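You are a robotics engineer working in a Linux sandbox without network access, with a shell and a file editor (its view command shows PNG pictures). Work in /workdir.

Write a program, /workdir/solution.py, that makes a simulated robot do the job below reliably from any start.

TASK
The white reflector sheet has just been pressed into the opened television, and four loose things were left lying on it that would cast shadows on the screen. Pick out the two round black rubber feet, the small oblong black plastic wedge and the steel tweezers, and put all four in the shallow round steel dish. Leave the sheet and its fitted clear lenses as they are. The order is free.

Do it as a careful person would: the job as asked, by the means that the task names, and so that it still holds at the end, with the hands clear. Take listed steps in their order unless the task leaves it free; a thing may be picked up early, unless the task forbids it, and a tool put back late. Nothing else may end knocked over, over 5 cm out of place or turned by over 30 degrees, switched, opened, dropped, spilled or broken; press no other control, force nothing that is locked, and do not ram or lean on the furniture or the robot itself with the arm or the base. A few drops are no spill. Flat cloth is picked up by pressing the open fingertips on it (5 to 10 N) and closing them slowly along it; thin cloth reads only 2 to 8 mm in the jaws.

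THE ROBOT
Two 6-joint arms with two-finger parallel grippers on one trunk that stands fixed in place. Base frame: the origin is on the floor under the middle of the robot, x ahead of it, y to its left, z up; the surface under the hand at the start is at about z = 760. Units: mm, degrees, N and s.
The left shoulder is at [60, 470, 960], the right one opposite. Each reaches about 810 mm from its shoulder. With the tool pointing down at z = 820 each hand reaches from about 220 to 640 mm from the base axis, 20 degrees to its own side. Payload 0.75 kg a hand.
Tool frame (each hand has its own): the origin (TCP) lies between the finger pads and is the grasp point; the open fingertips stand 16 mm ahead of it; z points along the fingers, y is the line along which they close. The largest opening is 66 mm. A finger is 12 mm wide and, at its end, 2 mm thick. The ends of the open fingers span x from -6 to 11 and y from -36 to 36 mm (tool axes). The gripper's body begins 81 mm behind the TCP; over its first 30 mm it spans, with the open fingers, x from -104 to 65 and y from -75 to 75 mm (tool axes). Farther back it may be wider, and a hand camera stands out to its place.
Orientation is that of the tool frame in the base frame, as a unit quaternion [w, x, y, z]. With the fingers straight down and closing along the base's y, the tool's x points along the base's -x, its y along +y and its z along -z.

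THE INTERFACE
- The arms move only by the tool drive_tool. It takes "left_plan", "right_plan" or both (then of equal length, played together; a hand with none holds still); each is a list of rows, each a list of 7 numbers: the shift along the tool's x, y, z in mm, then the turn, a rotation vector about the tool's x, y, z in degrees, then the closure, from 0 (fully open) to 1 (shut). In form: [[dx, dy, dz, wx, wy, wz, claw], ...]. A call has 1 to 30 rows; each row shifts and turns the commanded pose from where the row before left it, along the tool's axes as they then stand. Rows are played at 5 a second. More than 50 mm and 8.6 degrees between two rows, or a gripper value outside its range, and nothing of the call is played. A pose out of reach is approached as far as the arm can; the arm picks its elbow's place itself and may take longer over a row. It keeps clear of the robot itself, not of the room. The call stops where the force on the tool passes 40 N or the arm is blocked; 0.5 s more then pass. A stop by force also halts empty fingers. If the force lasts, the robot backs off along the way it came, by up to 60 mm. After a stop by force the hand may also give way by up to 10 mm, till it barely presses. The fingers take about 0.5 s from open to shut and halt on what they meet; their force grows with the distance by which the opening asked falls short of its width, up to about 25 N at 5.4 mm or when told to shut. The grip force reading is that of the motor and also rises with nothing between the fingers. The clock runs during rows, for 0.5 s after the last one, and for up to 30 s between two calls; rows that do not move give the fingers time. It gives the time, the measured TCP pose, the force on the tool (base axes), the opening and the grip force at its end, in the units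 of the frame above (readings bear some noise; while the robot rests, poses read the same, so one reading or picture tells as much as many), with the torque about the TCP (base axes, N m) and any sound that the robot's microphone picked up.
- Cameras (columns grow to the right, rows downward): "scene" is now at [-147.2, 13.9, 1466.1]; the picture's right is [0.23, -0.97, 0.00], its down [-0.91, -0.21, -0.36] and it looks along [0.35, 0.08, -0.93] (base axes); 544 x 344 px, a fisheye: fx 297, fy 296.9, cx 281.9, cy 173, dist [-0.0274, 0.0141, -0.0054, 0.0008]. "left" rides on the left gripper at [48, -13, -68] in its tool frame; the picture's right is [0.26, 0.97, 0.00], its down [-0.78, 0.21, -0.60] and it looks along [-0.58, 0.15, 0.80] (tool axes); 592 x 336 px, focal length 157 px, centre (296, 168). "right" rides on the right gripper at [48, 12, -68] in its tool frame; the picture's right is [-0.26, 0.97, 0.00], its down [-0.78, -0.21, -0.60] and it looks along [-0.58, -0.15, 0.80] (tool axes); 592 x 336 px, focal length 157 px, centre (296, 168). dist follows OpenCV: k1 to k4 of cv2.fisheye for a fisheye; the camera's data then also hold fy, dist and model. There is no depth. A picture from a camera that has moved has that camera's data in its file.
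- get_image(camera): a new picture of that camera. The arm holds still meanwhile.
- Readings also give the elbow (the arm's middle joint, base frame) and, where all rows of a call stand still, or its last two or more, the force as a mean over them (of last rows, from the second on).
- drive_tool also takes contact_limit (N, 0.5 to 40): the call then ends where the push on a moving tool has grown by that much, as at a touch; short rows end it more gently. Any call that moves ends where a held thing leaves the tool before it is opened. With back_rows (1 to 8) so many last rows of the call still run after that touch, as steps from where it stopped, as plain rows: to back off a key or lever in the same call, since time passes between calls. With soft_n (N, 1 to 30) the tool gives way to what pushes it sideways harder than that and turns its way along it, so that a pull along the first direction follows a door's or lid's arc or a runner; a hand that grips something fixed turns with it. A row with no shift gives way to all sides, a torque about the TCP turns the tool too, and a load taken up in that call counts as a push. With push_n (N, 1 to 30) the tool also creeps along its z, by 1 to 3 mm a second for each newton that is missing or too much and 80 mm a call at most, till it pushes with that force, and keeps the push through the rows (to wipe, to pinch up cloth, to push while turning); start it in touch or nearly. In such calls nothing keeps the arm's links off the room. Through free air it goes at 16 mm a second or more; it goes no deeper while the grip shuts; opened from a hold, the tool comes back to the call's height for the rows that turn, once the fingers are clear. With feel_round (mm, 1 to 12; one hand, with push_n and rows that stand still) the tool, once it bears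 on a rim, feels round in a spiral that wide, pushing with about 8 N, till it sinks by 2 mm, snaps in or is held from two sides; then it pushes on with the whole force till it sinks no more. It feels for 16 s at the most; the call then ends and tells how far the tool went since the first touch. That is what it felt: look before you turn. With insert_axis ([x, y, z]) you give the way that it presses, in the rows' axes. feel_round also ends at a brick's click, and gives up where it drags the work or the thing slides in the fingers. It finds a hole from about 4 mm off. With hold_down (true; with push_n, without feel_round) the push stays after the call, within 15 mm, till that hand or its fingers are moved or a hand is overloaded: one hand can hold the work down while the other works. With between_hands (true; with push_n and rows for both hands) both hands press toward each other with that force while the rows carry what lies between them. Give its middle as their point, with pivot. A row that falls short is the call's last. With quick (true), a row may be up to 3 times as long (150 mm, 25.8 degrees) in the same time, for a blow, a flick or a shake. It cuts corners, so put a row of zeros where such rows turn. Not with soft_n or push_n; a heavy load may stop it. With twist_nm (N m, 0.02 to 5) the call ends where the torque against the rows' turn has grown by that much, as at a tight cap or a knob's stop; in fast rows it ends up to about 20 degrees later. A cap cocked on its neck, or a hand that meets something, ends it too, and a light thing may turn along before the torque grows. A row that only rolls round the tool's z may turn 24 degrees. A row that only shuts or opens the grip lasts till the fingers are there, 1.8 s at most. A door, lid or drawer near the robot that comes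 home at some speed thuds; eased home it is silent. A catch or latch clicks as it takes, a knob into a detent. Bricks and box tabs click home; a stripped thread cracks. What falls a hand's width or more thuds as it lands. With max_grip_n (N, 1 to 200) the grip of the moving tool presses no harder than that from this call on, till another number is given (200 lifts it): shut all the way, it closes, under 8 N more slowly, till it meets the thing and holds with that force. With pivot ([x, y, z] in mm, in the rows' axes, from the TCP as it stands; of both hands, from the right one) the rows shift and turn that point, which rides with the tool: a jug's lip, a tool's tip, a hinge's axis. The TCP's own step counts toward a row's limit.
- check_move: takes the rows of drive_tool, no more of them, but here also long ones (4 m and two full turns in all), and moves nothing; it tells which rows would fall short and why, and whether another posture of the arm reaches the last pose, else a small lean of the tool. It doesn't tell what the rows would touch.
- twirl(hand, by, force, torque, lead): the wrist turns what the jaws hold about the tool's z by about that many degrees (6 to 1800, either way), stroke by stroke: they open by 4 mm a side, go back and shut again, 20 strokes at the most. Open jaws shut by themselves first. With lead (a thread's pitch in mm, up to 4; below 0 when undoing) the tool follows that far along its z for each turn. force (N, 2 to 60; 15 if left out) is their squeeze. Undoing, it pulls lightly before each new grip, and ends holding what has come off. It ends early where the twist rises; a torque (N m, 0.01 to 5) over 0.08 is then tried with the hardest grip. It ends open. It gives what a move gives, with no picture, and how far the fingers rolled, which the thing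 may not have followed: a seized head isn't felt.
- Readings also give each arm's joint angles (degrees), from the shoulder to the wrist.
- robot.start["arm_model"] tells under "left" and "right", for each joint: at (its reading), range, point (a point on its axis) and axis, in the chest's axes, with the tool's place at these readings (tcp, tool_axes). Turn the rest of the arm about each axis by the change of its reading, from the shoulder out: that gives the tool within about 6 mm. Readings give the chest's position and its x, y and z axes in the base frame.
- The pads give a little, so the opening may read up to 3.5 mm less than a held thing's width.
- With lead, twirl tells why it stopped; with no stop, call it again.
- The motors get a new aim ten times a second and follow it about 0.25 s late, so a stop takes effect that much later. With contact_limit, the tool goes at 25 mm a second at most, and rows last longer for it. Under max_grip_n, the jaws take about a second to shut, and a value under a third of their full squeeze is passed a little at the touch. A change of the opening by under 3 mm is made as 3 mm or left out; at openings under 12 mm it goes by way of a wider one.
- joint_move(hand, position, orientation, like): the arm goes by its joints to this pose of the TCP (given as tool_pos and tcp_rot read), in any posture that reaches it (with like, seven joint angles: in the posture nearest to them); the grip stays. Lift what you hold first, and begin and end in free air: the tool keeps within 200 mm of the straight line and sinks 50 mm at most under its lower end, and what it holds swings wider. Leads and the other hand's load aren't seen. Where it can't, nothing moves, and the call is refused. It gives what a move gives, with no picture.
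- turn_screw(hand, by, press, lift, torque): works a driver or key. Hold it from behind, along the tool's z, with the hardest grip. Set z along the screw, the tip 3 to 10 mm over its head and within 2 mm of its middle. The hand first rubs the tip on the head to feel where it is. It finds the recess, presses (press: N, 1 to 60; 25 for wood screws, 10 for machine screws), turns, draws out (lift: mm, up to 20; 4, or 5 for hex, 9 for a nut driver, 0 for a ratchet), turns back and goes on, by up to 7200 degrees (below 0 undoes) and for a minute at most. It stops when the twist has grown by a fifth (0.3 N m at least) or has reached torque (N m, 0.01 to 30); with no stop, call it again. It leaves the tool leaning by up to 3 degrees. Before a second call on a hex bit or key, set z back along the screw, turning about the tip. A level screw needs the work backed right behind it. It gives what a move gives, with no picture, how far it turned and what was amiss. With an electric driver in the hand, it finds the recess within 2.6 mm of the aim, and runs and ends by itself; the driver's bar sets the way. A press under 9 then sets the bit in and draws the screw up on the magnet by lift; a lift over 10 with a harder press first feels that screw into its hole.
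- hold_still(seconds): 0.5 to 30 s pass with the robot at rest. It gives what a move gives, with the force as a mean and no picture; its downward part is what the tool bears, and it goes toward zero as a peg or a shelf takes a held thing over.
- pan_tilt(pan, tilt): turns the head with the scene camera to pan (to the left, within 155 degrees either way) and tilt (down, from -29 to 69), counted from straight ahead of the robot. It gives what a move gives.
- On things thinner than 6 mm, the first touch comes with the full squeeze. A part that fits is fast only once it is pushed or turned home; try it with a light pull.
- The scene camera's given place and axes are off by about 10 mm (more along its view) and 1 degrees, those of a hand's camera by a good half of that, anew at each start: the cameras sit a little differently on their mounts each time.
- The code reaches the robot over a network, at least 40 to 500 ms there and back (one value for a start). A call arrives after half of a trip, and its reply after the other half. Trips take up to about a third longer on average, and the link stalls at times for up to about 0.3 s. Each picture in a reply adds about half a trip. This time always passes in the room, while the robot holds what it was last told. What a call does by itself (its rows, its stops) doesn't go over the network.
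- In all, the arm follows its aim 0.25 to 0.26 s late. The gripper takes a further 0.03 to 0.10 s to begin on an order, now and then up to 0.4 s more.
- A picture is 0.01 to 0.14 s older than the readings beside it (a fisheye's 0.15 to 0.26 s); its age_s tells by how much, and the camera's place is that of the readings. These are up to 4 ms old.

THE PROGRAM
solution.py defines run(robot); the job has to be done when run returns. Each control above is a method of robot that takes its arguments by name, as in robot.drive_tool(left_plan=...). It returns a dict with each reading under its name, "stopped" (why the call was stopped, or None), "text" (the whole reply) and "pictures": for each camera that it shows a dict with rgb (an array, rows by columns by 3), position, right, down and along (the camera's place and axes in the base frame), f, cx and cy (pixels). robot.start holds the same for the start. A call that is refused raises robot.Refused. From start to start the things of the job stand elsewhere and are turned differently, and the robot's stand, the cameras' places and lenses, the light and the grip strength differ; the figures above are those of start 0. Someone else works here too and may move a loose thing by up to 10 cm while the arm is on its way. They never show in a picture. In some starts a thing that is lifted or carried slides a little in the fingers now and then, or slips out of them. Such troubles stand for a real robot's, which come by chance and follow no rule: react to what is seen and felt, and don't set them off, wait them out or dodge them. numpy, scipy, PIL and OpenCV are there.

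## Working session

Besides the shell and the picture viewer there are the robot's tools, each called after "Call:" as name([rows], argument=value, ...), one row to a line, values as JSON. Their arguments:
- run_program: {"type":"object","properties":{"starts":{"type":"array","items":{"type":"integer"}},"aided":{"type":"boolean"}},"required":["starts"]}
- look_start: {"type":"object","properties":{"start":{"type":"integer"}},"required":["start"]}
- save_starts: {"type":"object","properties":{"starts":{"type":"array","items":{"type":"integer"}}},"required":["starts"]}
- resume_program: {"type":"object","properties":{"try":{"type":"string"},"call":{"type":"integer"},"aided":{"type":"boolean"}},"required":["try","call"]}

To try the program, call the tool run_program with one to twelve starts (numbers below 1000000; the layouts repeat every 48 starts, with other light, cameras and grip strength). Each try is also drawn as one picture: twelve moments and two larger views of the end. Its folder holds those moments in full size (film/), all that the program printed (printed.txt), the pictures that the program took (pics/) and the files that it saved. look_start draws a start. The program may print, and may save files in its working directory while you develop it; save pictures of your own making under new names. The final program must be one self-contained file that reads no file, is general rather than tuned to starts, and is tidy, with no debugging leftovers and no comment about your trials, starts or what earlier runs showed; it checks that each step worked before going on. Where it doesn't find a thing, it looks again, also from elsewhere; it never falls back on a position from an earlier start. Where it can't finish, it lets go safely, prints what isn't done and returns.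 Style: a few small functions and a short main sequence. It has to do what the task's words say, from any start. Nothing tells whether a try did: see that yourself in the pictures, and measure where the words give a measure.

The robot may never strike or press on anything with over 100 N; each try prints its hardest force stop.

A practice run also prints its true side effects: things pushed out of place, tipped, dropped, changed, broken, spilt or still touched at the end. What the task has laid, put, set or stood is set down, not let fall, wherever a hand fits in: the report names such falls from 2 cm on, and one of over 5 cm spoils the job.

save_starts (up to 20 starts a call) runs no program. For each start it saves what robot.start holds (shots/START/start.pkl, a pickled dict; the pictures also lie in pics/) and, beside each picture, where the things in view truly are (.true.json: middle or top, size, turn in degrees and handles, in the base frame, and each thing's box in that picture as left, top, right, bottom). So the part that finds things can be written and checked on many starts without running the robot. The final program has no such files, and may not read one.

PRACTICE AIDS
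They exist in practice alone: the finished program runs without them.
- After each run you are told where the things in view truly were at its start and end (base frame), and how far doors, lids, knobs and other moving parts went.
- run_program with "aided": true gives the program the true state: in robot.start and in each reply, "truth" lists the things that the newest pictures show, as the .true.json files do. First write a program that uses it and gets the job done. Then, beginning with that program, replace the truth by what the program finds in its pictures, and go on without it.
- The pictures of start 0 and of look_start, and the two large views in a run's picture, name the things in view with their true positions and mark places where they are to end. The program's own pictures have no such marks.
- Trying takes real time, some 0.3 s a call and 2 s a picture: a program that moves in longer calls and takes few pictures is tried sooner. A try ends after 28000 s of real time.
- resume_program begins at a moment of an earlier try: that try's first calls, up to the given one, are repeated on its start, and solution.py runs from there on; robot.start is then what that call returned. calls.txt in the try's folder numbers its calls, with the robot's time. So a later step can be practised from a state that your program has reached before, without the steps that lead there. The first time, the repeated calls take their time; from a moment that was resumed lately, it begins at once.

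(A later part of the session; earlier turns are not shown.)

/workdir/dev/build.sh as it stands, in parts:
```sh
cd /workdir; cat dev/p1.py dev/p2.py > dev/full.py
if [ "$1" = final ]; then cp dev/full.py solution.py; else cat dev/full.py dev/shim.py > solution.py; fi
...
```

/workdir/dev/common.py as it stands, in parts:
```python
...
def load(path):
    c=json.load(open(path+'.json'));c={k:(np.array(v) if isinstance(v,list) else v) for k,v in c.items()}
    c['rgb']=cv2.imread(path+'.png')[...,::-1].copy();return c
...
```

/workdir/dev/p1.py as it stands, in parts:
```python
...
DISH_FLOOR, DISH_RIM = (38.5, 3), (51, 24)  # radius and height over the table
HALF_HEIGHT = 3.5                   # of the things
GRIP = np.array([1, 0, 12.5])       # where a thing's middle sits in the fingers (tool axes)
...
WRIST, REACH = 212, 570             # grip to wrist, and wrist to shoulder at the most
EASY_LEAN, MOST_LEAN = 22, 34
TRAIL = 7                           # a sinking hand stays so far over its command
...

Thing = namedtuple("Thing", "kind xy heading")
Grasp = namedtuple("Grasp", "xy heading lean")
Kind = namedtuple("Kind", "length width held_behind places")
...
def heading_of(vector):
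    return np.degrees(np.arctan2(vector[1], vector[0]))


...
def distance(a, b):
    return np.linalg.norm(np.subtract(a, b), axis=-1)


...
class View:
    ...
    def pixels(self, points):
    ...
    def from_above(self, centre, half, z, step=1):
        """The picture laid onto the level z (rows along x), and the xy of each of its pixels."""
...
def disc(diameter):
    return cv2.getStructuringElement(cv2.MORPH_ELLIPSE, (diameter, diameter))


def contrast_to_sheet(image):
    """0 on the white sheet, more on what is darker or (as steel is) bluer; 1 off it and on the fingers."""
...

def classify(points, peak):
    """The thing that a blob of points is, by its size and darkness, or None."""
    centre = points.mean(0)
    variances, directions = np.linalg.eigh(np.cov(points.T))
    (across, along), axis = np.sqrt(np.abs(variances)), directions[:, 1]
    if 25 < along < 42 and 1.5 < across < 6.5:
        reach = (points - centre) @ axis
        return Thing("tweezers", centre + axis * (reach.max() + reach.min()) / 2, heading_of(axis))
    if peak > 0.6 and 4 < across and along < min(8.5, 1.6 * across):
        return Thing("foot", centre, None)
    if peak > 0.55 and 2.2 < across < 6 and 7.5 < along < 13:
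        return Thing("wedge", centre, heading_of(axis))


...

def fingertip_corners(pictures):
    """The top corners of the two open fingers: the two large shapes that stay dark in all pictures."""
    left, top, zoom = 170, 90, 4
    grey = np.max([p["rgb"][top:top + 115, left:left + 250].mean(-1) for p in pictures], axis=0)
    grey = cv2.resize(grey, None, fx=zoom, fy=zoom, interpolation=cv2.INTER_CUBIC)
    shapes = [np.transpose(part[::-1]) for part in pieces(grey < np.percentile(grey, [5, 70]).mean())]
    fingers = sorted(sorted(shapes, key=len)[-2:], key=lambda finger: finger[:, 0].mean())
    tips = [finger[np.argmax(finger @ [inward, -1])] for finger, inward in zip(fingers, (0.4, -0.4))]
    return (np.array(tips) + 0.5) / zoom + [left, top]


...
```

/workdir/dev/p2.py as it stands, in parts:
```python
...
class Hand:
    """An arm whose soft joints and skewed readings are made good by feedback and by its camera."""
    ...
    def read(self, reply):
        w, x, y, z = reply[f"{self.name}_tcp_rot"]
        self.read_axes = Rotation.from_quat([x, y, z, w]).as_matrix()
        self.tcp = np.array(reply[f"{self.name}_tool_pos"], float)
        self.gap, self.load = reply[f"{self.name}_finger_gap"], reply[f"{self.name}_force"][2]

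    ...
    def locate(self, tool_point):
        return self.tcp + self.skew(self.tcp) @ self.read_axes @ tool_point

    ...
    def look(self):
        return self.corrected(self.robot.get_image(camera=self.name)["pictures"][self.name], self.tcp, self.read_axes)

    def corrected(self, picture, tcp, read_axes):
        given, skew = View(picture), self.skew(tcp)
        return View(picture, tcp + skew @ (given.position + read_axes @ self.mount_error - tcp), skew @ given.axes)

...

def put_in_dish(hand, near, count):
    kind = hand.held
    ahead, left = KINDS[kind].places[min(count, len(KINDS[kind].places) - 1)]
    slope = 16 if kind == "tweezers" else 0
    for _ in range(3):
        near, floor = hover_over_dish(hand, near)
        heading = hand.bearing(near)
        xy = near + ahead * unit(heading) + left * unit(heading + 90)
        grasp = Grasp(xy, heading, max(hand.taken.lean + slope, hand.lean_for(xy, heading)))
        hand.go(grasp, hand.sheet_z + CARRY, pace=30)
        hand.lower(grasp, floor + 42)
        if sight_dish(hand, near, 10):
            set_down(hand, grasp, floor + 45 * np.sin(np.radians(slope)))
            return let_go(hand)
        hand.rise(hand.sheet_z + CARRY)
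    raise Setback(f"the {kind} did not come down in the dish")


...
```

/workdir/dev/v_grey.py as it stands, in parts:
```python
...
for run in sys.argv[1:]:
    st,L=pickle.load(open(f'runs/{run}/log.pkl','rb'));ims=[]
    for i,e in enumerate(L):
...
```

View /workdir/dev/m.png

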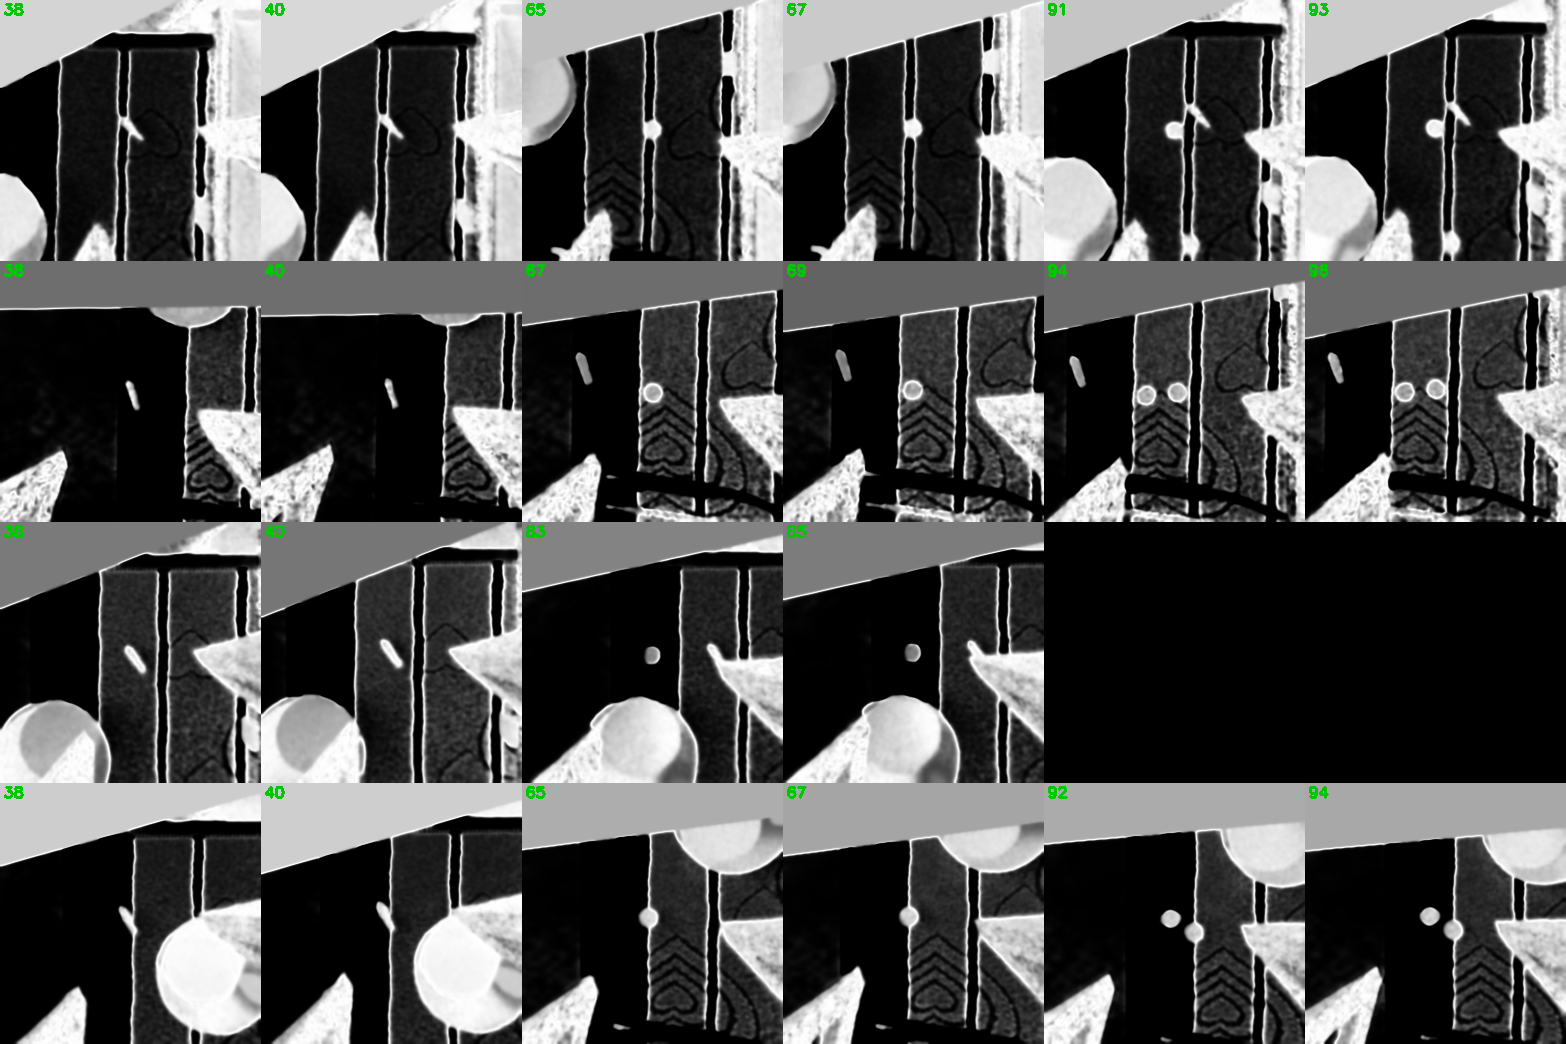

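```bash
cd /workdir; cp dev/p1.py dev/p1_old.py; cp dev/p2.py dev/p2_old.py; python3 - <<'EOF'
s=open('dev/p1.py').read()
def rep(a,b):
    global s
    assert s.count(a)==1,(s.count(a),a)
    s=s.replace(a,b)
rep('''EASY_LEAN, MOST_LEAN = 22, 34''','''EASY_LEAN, MOST_LEAN = 22, 40''')
rep('''Thing = namedtuple("Thing", "kind xy heading")
''','''Thing = namedtuple("Thing", "kind xy heading tint depth")   # it lies by `depth` under the sheet's level
Dish = namedtuple("Dish", "xy floor view")
''')
a=s.index('def classify');b=s.index('def fingertip_corners')
s=s[:a]+'''def tints(image):
    """Red and blue against green, whatever the brightness."""
    logs = np.log(cv2.GaussianBlur(image, (0, 0), 1.5) + 6)
    return logs[..., ::2] - logs[..., 1:2]


def contrast_to_table(image, tint):
    """Near 0 on the coloured blanket and wood, near 1 on patches of the given grey."""
    return cv2.morphologyEx(0.9 * np.exp(-(distance(tints(image), tint) / 0.12) ** 2), cv2.MORPH_OPEN, disc(5))


def classify(points, peak):
    """The kind, middle and heading of the thing that a blob is, by its size and contrast; or None."""
    centre = points.mean(0)
    variances, directions = np.linalg.eigh(np.cov(points.T))
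    (across, along), axis = np.sqrt(np.abs(variances)), directions[:, 1]
    if 24 < along < 42 and 1.5 < across < 6.5:
        reach = (points - centre) @ axis
        return "tweezers", centre + axis * (reach.max() + reach.min()) / 2, heading_of(axis)
    solid = len(points) > 0.85 * 4 * np.pi * across * along
    if peak > (0.45 if solid else 0.7) and across > 2 and 4.5 < along < 13.5:
        return "foot" if along < 7.7 else "wedge", centre, heading_of(axis) if along > 1.5 * across else None


def pieces(mask):
    """The connected parts of a mask, each as the rows and columns of its pixels."""
    labels, _ = ndimage.label(mask)
    return list(ndimage.value_indices(labels, ignore_value=0).values())


def blobs(contrast, image, grid, depth=0):
    """The things that stand out in a contrast map; each is cut out at half its own contrast."""
    cores, tint = np.zeros(contrast.shape, bool), tints(image)
    for part in pieces((contrast > 0.15) & (contrast < 1)):
        cores[part] = contrast[part] > np.clip(0.4 * np.percentile(contrast[part], 80), 0.15, 0.4)
    shapes = [(classify(grid[part], np.percentile(contrast[part], 90)), part)
              for part in pieces(cores) if len(part[0]) > 150]
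    return [Thing(*shape, np.median(tint[part], axis=0), depth) for shape, part in shapes if shape]


def things_near(view, sought, sheet_z):
    """The things round a sought one: dark ones on the sheet, or ones of its tint on the table."""
    image, grid = view.from_above(sought.xy, 150, sheet_z - sought.depth + HALF_HEIGHT)
    contrast = contrast_to_table(image, sought.tint) if sought.depth else contrast_to_sheet(image)
    return blobs(contrast, image, grid, sought.depth)


def edges_of(image):
    """Edges as complex numbers: of size 1 where sharp, at twice the angle of their slope."""
    logs = np.log(cv2.GaussianBlur(image, (0, 0), 1) + 15)
    slope = np.gradient(logs, axis=0) + 1j * np.gradient(logs, axis=1)
    edges = (slope ** 2).sum(-1)
    return edges / (np.abs(edges) + 0.03 ** 2)


def outline_votes(edges, half, outline):
    """For each pixel, how much of an outline round it lies on edges (0 to 1).

    outline(points) gives the points' distance from it and the direction across it, as complex numbers do.
    """
    steps = np.arange(-half, half + 1)
    off, across = outline(steps[:, None] + 1j * steps)
    weight = np.exp(-off ** 2 / 2)
    kernel = weight / weight.sum() * np.exp(2j * np.angle(across))
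    return cv2.filter2D(edges.real, -1, kernel.real) + cv2.filter2D(edges.imag, -1, kernel.imag)


def find_dish(view, centre, half, table_levels, step=1):
    """The dish, by the circles of its floor and rim; or None."""
    best, dish = 0.38, None
    for z in table_levels:
        votes = 0
        for radius, height in (DISH_FLOOR, DISH_RIM):
            image, grid = view.from_above(centre, half, z + height, step)
            votes += outline_votes(edges_of(image), int(radius / step) + 3, lambda p: (abs(p) - radius / step, p)) / 2
        if votes.max() > best:
            best, dish = votes.max(), Dish(grid.reshape(-1, 2)[votes.argmax()], z + DISH_FLOOR[1], view)
    return dish


def black_things_in(dish):
    """How many they are, by the dark area on the dish's floor."""
    image, grid = dish.view.from_above(dish.xy, 40, dish.floor + HALF_HEIGHT)
    floor = image.mean(-1)[distance(grid, dish.xy) < DISH_FLOOR[0] - 1]
    return np.sum(floor < 0.5 * np.percentile(floor, 75)) / 330


def tweezers_in(dish):
    """Whether two long parallel edges run through the dish."""
    image, grid = dish.view.from_above(dish.xy, 90, dish.floor + 15)
    edges, inside = edges_of(image), distance(grid, dish.xy) < 30

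    def sides(points, turn):
        return np.where(abs((points / turn).real) < 40, abs((points / turn).imag) - 5, 9), 1j * turn

    return max(outline_votes(edges, 42, lambda p: sides(p, np.exp(1j * angle)))[inside].max()
               for angle in np.radians(range(0, 180, 3)))


'''+s[b:]
open('dev/p1.py','w').write(s)
EOF
cat > dev/t_dish.py <<'EOF'
import sys,pickle;sys.path.insert(0,'dev');from p1 import *
import time
exec(open('dev/p2_old.py').read())
np.set_printoptions(precision=1,suppress=True,linewidth=200)
def view(e):
    h=Hand.__new__(Hand);vars(h).update(e[4]);return h,h.corrected(e[3]['pictures'][h.name],h.tcp,h.read_axes)
ims=[]
for run in sys.argv[1:]:
    st,L=pickle.load(open(f'runs/{run}/log.pkl','rb'))
    for i,e in enumerate(L):
        if e[0]=='get_image' and 'put_in_dish' in e[1] and 'let_go' in e[1]:
            h,v=view(e);t=time.time();d=find_dish(v,h.locate(GRIP)[:2],100,h.sheet_z-11+np.arange(-9,10,3))
            if d is None: print(run,i,None);continue
            t1=time.time();print(run,i,d.xy,'%.2f %.2f'%(black_things_in(d),tweezers_in(d)),'%.1f %.1f s'%(t1-t,time.time()-t1))
            o=cv2.resize(d.view.from_above(d.xy,90,d.floor+4)[0][...,::-1].astype(np.uint8),None,fx=1.4,fy=1.4);cv2.putText(o,run[-2:]+' %d'%i,(3,14),0,.5,(0,200,0),2);ims.append(o)
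while len(ims)%7: ims.append(0*ims[0])
cv2.imwrite('dev/m.png',np.vstack([np.hstack(ims[i:i+7]) for i in range(0,len(ims),7)]))
EOF
python3 dev/t_dish.py 018_start1 018_start2 018_start3 018_start4 018_start5
```

```text
018_start1 53 [ 430.8 -347.8] 0.81 0.38 0.2 0.2 s
018_start1 92 [ 430.4 -349.7] 1.81 0.44 0.1 0.3 s
018_start1 131 [ 427.8 -348.9] 3.23 0.54 0.2 0.3 s
018_start2 54 [ 370.1 -304.1] 1.00 0.37 0.1 0.3 s
018_start2 95 [ 371.3 -311.8] 2.58 0.41 0.2 0.3 s
018_start2 339 [ 367.4 -312.4] 3.33 0.41 0.2 0.3 s
018_start2 421 [ 370.7 -310.1] 3.99 0.80 0.1 0.3 s
018_start3 53 [ 440.7 -333.8] 0.80 0.39 0.2 0.3 s
018_start3 94 [ 441.4 -333.4] 2.22 0.40 0.1 0.3 s
018_start3 135 [ 442.  -332.5] 3.37 0.56 0.1 0.3 s
018_start3 246 None
018_start4 52 [ 386.9 -208.4] 0.85 0.31 0.2 0.3 s
018_start4 134 [ 389.8 -211.1] 1.80 0.40 0.2 0.3 s
018_start5 53 [ 390.7 -226.5] 0.84 0.35 0.1 0.3 s
018_start5 93 [ 394. -228.] 2.14 0.47 0.2 0.3 s
```

View /workdir/dev/m.png

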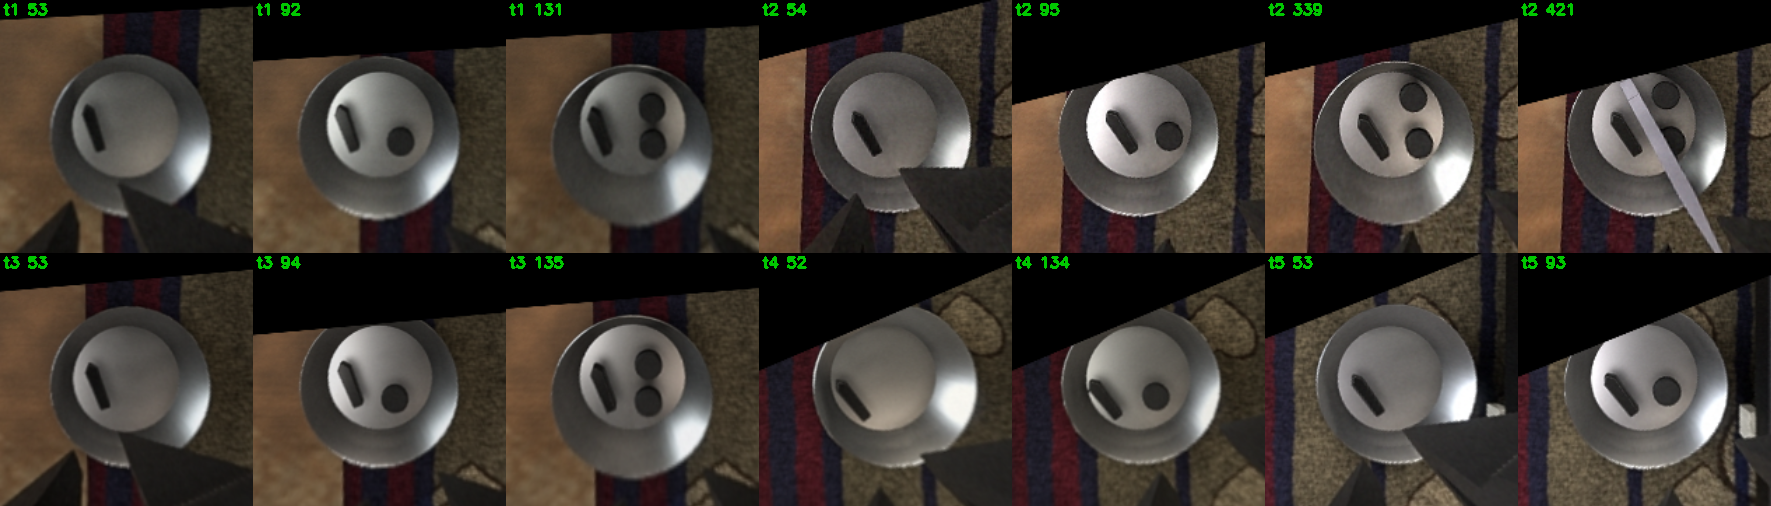

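```bash
cd /workdir/dev; cat p1.py
```

```text
"""Clear the four loose things off the television's reflector sheet into the steel dish.

The head camera finds the things and the dish; each hand then homes in with its own camera
and feels for the surface. What lies too far from the right hand, which alone reaches the
dish, is first moved over on the sheet by the left hand. Units: mm, degrees, N.
"""
from collections import namedtuple
from itertools import combinations, product

import cv2
import numpy as np
from scipy import ndimage
from scipy.optimize import least_squares
from scipy.spatial.transform import Rotation

TABLE_Z = 761                       # nominal heights; each hand measures its own
SHEET_Z = TABLE_Z + 11              # flat middle of the sheet
SHEET_RIM = 37                      # height of its edge over its middle
DISH_FLOOR, DISH_RIM = (38.5, 3), (51, 24)  # radius and height over the table
HALF_HEIGHT = 3.5                   # of the things
GRIP = np.array([1, 0, 12.5])       # where a thing's middle sits in the fingers (tool axes)
FINGERTIPS = np.array([[6, -33.5, 16], [6, 33.5, 16]])  # their corners toward the camera, when open
FULL_OPENING = 66
SHOULDERS = {"left": (60, 470, 960), "right": (60, -470, 960)}
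PARKS = {"left": (300, 380, 990), "right": (330, -330, 990)}
WRIST, REACH = 212, 570             # grip to wrist, and wrist to shoulder at the most
EASY_LEAN, MOST_LEAN = 22, 40
TRAIL = 7                           # a sinking hand stays so far over its command
CARRY = 75                          # height over the sheet that clears the television's rim

Thing = namedtuple("Thing", "kind xy heading tint depth")   # it lies by `depth` under the sheet's level
Dish = namedtuple("Dish", "xy floor view")
Grasp = namedtuple("Grasp", "xy heading lean")
Kind = namedtuple("Kind", "length width held_behind places")
# A thing is held so far behind its middle; its places in the dish are ahead and to the left.
KINDS = {"wedge": Kind(34, 10, 0, [(0, -21)]),
         "foot": Kind(20, 20, 0, [(19, 6), (-9, 16)]),
         "tweezers": Kind(125, 10, 15, [(15, -4)])}


# ---------------------------------------------------------------- geometry

def unit(heading):
    return np.stack([np.cos(np.radians(heading)), np.sin(np.radians(heading))], -1)


def heading_of(vector):
    return np.degrees(np.arctan2(vector[1], vector[0]))


def wrapped(degrees, period=360):
    return (degrees + period / 2) % period - period / 2


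def distance(a, b):
    return np.linalg.norm(np.subtract(a, b), axis=-1)


def turned(degrees):
    return Rotation.from_rotvec(degrees, degrees=True).as_matrix()


def tool_axes(heading, lean):
    """Fingers down, closing across `heading`, their tips leaning toward it by `lean`."""
    return turned([0, 0, heading]) @ turned([0, -lean, 0]) @ np.diag([-1.0, 1, -1])


class View:
    """A picture together with the place and axes of its camera."""

    def __init__(self, picture, position=None, axes=None):
        self.picture = picture
        self.position = picture["position"] if position is None else position
        self.axes = np.c_[picture["right"], picture["down"], picture["along"]] if axes is None else axes
        self.focus = np.array([picture["f"], picture.get("fy", picture["f"])])
        self.middle = np.array([picture["cx"], picture["cy"]])

    def pixels(self, points):
        local = (points - self.position) @ self.axes
        flat = local[..., :2] / np.maximum(local[..., 2:], 1e-3)
        if self.picture.get("model") == "fisheye":
            radius = np.linalg.norm(flat, axis=-1, keepdims=True) + 1e-9
            angle = np.arctan(radius)
            flat *= angle / radius * np.polyval([*self.picture["dist"][::-1], 1], angle ** 2)
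        return flat * self.focus + self.middle

    def on_plane(self, pixels, z):
        """Where the rays of a hand camera's pixels meet the level z."""
        rays = np.c_[(pixels - self.middle) / self.focus, np.ones(len(pixels))] @ self.axes.T
        return self.position[:2] + rays[:, :2] * (z - self.position[2]) / rays[:, 2:]

    def from_above(self, centre, half, z, step=1):
        """The picture laid onto the level z (rows along x), and the xy of each of its pixels."""
        x, y = (np.arange(c - h, c + h + 0.5, step) for c, h in zip(centre, np.broadcast_to(half, 2)))
        grid = np.stack(np.meshgrid(x, y, [z], indexing="ij"), -1)[:, :, 0]
        source = (self.pixels(grid) - 0.5).astype(np.float32)
        image = cv2.remap(self.picture["rgb"], source, None, cv2.INTER_LINEAR)
        return image.astype(np.float32), grid[..., :2]


# ---------------------------------------------------------------- seeing

def disc(diameter):
    return cv2.getStructuringElement(cv2.MORPH_ELLIPSE, (diameter, diameter))


def contrast_to_sheet(image):
    """0 on the white sheet, more on what is darker or (as steel is) bluer; 1 off it and on the fingers."""
    logs = np.log(cv2.GaussianBlur(image, (0, 0), 0.8) + 4)
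    warm = logs[..., :2].mean(-1)
    shade = warm - 1.5 * np.clip(logs[..., 2] - warm, -0.2, 0.2)
    dark = warm < np.percentile(warm, 90) - 0.85
    hidden = ndimage.binary_propagation(cv2.erode(np.uint8(dark), disc(31)), mask=dark, border_value=1)
    contrast = 1 - np.exp(-cv2.morphologyEx(shade, cv2.MORPH_BLACKHAT, disc(37)))
    return np.where(ndimage.binary_dilation(hidden, iterations=2), 1, contrast)


def tints(image):
    """Red and blue against green, whatever the brightness."""
    logs = np.log(cv2.GaussianBlur(image, (0, 0), 1.5) + 6)
    return logs[..., ::2] - logs[..., 1:2]


def contrast_to_table(image, tint):
    """Near 0 on the coloured blanket and wood, near 1 on patches of the given grey."""
    return cv2.morphologyEx(0.9 * np.exp(-(distance(tints(image), tint) / 0.12) ** 2), cv2.MORPH_OPEN, disc(5))


def classify(points, peak):
    """The kind, middle and heading of the thing that a blob is, by its size and contrast; or None."""
    centre = points.mean(0)
    variances, directions = np.linalg.eigh(np.cov(points.T))
    (across, along), axis = np.sqrt(np.abs(variances)), directions[:, 1]
    if 24 < along < 42 and 1.5 < across < 6.5:
        reach = (points - centre) @ axis
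        return "tweezers", centre + axis * (reach.max() + reach.min()) / 2, heading_of(axis)
    solid = len(points) > 0.85 * 4 * np.pi * across * along
    if peak > (0.45 if solid else 0.7) and across > 2 and 4.5 < along < 13.5:
        return "foot" if along < 7.7 else "wedge", centre, heading_of(axis) if along > 1.5 * across else None


def pieces(mask):
    """The connected parts of a mask, each as the rows and columns of its pixels."""
    labels, _ = ndimage.label(mask)
    return list(ndimage.value_indices(labels, ignore_value=0).values())


def blobs(contrast, image, grid, depth=0):
    """The things that stand out in a contrast map; each is cut out at half its own contrast."""
    cores, tint = np.zeros(contrast.shape, bool), tints(image)
    for part in pieces((contrast > 0.15) & (contrast < 1)):
        cores[part] = contrast[part] > np.clip(0.4 * np.percentile(contrast[part], 80), 0.15, 0.4)
    shapes = [(classify(grid[part], np.percentile(contrast[part], 90)), part)
              for part in pieces(cores) if len(part[0]) > 150]
    return [Thing(*shape, np.median(tint[part], axis=0), depth) for shape, part in shapes if shape]


def things_near(view, sought, sheet_z):
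    """The things round a sought one: dark ones on the sheet, or ones of its tint on the table."""
    image, grid = view.from_above(sought.xy, 150, sheet_z - sought.depth + HALF_HEIGHT)
    contrast = contrast_to_table(image, sought.tint) if sought.depth else contrast_to_sheet(image)
    return blobs(contrast, image, grid, sought.depth)


def edges_of(image):
    """Edges as complex numbers: of size 1 where sharp, at twice the angle of their slope."""
    logs = np.log(cv2.GaussianBlur(image, (0, 0), 1) + 15)
    slope = np.gradient(logs, axis=0) + 1j * np.gradient(logs, axis=1)
    edges = (slope ** 2).sum(-1)
    return edges / (np.abs(edges) + 0.03 ** 2)


def outline_votes(edges, half, outline):
    """For each pixel, how much of an outline round it lies on edges (0 to 1).

    outline(points) gives the points' distance from it and the direction across it, as complex numbers do.
    """
    steps = np.arange(-half, half + 1)
    off, across = outline(steps[:, None] + 1j * steps)
    weight = np.exp(-off ** 2 / 2)
    kernel = weight / weight.sum() * np.exp(2j * np.angle(across))
    return cv2.filter2D(edges.real, -1, kernel.real) + cv2.filter2D(edges.imag, -1, kernel.imag)


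def find_dish(view, centre, half, table_levels, step=1):
    """The dish, by the circles of its floor and rim; or None."""
    best, dish = 0.38, None
    for z in table_levels:
        votes = 0
        for radius, height in (DISH_FLOOR, DISH_RIM):
            image, grid = view.from_above(centre, half, z + height, step)
            votes += outline_votes(edges_of(image), int(radius / step) + 3, lambda p: (abs(p) - radius / step, p)) / 2
        if votes.max() > best:
            best, dish = votes.max(), Dish(grid.reshape(-1, 2)[votes.argmax()], z + DISH_FLOOR[1], view)
    return dish


def black_things_in(dish):
    """How many they are, by the dark area on the dish's floor."""
    image, grid = dish.view.from_above(dish.xy, 40, dish.floor + HALF_HEIGHT)
    floor = image.mean(-1)[distance(grid, dish.xy) < DISH_FLOOR[0] - 1]
    return np.sum(floor < 0.5 * np.percentile(floor, 75)) / 330


def tweezers_in(dish):
    """Whether two long parallel edges run through the dish."""
    image, grid = dish.view.from_above(dish.xy, 90, dish.floor + 15)
    edges, inside = edges_of(image), distance(grid, dish.xy) < 30

    def sides(points, turn):
        return np.where(abs((points / turn).real) < 40, abs((points / turn).imag) - 5, 9), 1j * turn

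    return max(outline_votes(edges, 42, lambda p: sides(p, np.exp(1j * angle)))[inside].max()
               for angle in np.radians(range(0, 180, 3)))


def fingertip_corners(pictures):
    """The top corners of the two open fingers: the two large shapes that stay dark in all pictures."""
    left, top, zoom = 170, 90, 4
    grey = np.max([p["rgb"][top:top + 115, left:left + 250].mean(-1) for p in pictures], axis=0)
    grey = cv2.resize(grey, None, fx=zoom, fy=zoom, interpolation=cv2.INTER_CUBIC)
    shapes = [np.transpose(part[::-1]) for part in pieces(grey < np.percentile(grey, [5, 70]).mean())]
    fingers = sorted(sorted(shapes, key=len)[-2:], key=lambda finger: finger[:, 0].mean())
    tips = [finger[np.argmax(finger @ [inward, -1])] for finger, inward in zip(fingers, (0.4, -0.4))]
    return (np.array(tips) + 0.5) / zoom + [left, top]


def printed_dots(picture):
    """The pixels of the small dark dots that stand alone on the sheet."""
    grey = picture["rgb"].mean(-1).astype(np.float32)
    paper = cv2.morphologyEx(cv2.GaussianBlur(grey, (0, 0), 0.7), cv2.MORPH_CLOSE, np.ones((13, 13)))
    dark = np.where(paper > 0.55 * np.percentile(grey, 90), 1 - grey / np.maximum(paper, 1), 1)
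    labels, _ = ndimage.label(ndimage.binary_dilation(dark > 0.17, iterations=2))
    weight = np.clip(dark - 0.05, 0, 1)
    small = [k for k, box in enumerate(ndimage.find_objects(labels), 1)
             if max(labels[box].shape) < 15 and dark[box].max() > 0.25]
    return np.reshape(ndimage.center_of_mass(weight, labels, small), (-1, 2))[:, ::-1] + 0.5


def fit_tilt(views, pivots):
    """How the hand truly stands turned from its readings, and the sheet's height.

    Both are chosen so that the dots seen from several places fall onto the same spots.
    Returns them with the number of dot pairs that agree.
    """
    dots = [printed_dots(view.picture) for view in views]

    def spots(x):
        result = []
        for view, pivot, pixels, play in zip(views, pivots, dots, x[4:].reshape(-1, 6)):
            turn = turned(x[:3] + 0.3 * play[:3])
            moved = View(view.picture, pivot + turn @ (view.position - pivot) + 0.7 * play[3:], turn @ view.axes)
            result.append(moved.on_plane(pixels, SHEET_Z + x[3]))
        return result

    def pairs(x, within):
        xy = spots(x)
        return [(a, i, b, j) for a, b in combinations(range(len(views)), 2)
                for i, j in np.argwhere(distance(xy[a][:, None], xy[b]) < within)]

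    def misfit(x, matched):
        xy = spots(x)
        gaps = [(xy[a][i] - xy[b][j]) * 400 / (120 + distance(xy[a][i], pivots[a][:2])) for a, i, b, j in matched]
        return np.r_[np.ravel(gaps), x[:3] / [6, 6, 3], x[3] / 8, x[4:]]

    guesses = [np.r_[a, b, 0, z, np.zeros(6 * len(views))]
               for a, b, z in product(range(-10, 11, 2), range(-10, 11, 2), (-8, 0, 8))]
    x = max(guesses, key=lambda guess: len(pairs(guess, 3.5)))
    for within in (5, 3, 1.5):
        x = least_squares(misfit, x, loss="soft_l1", args=(pairs(x, within),)).x
    return x[:3], SHEET_Z + x[3], len(pairs(x, 1))
```

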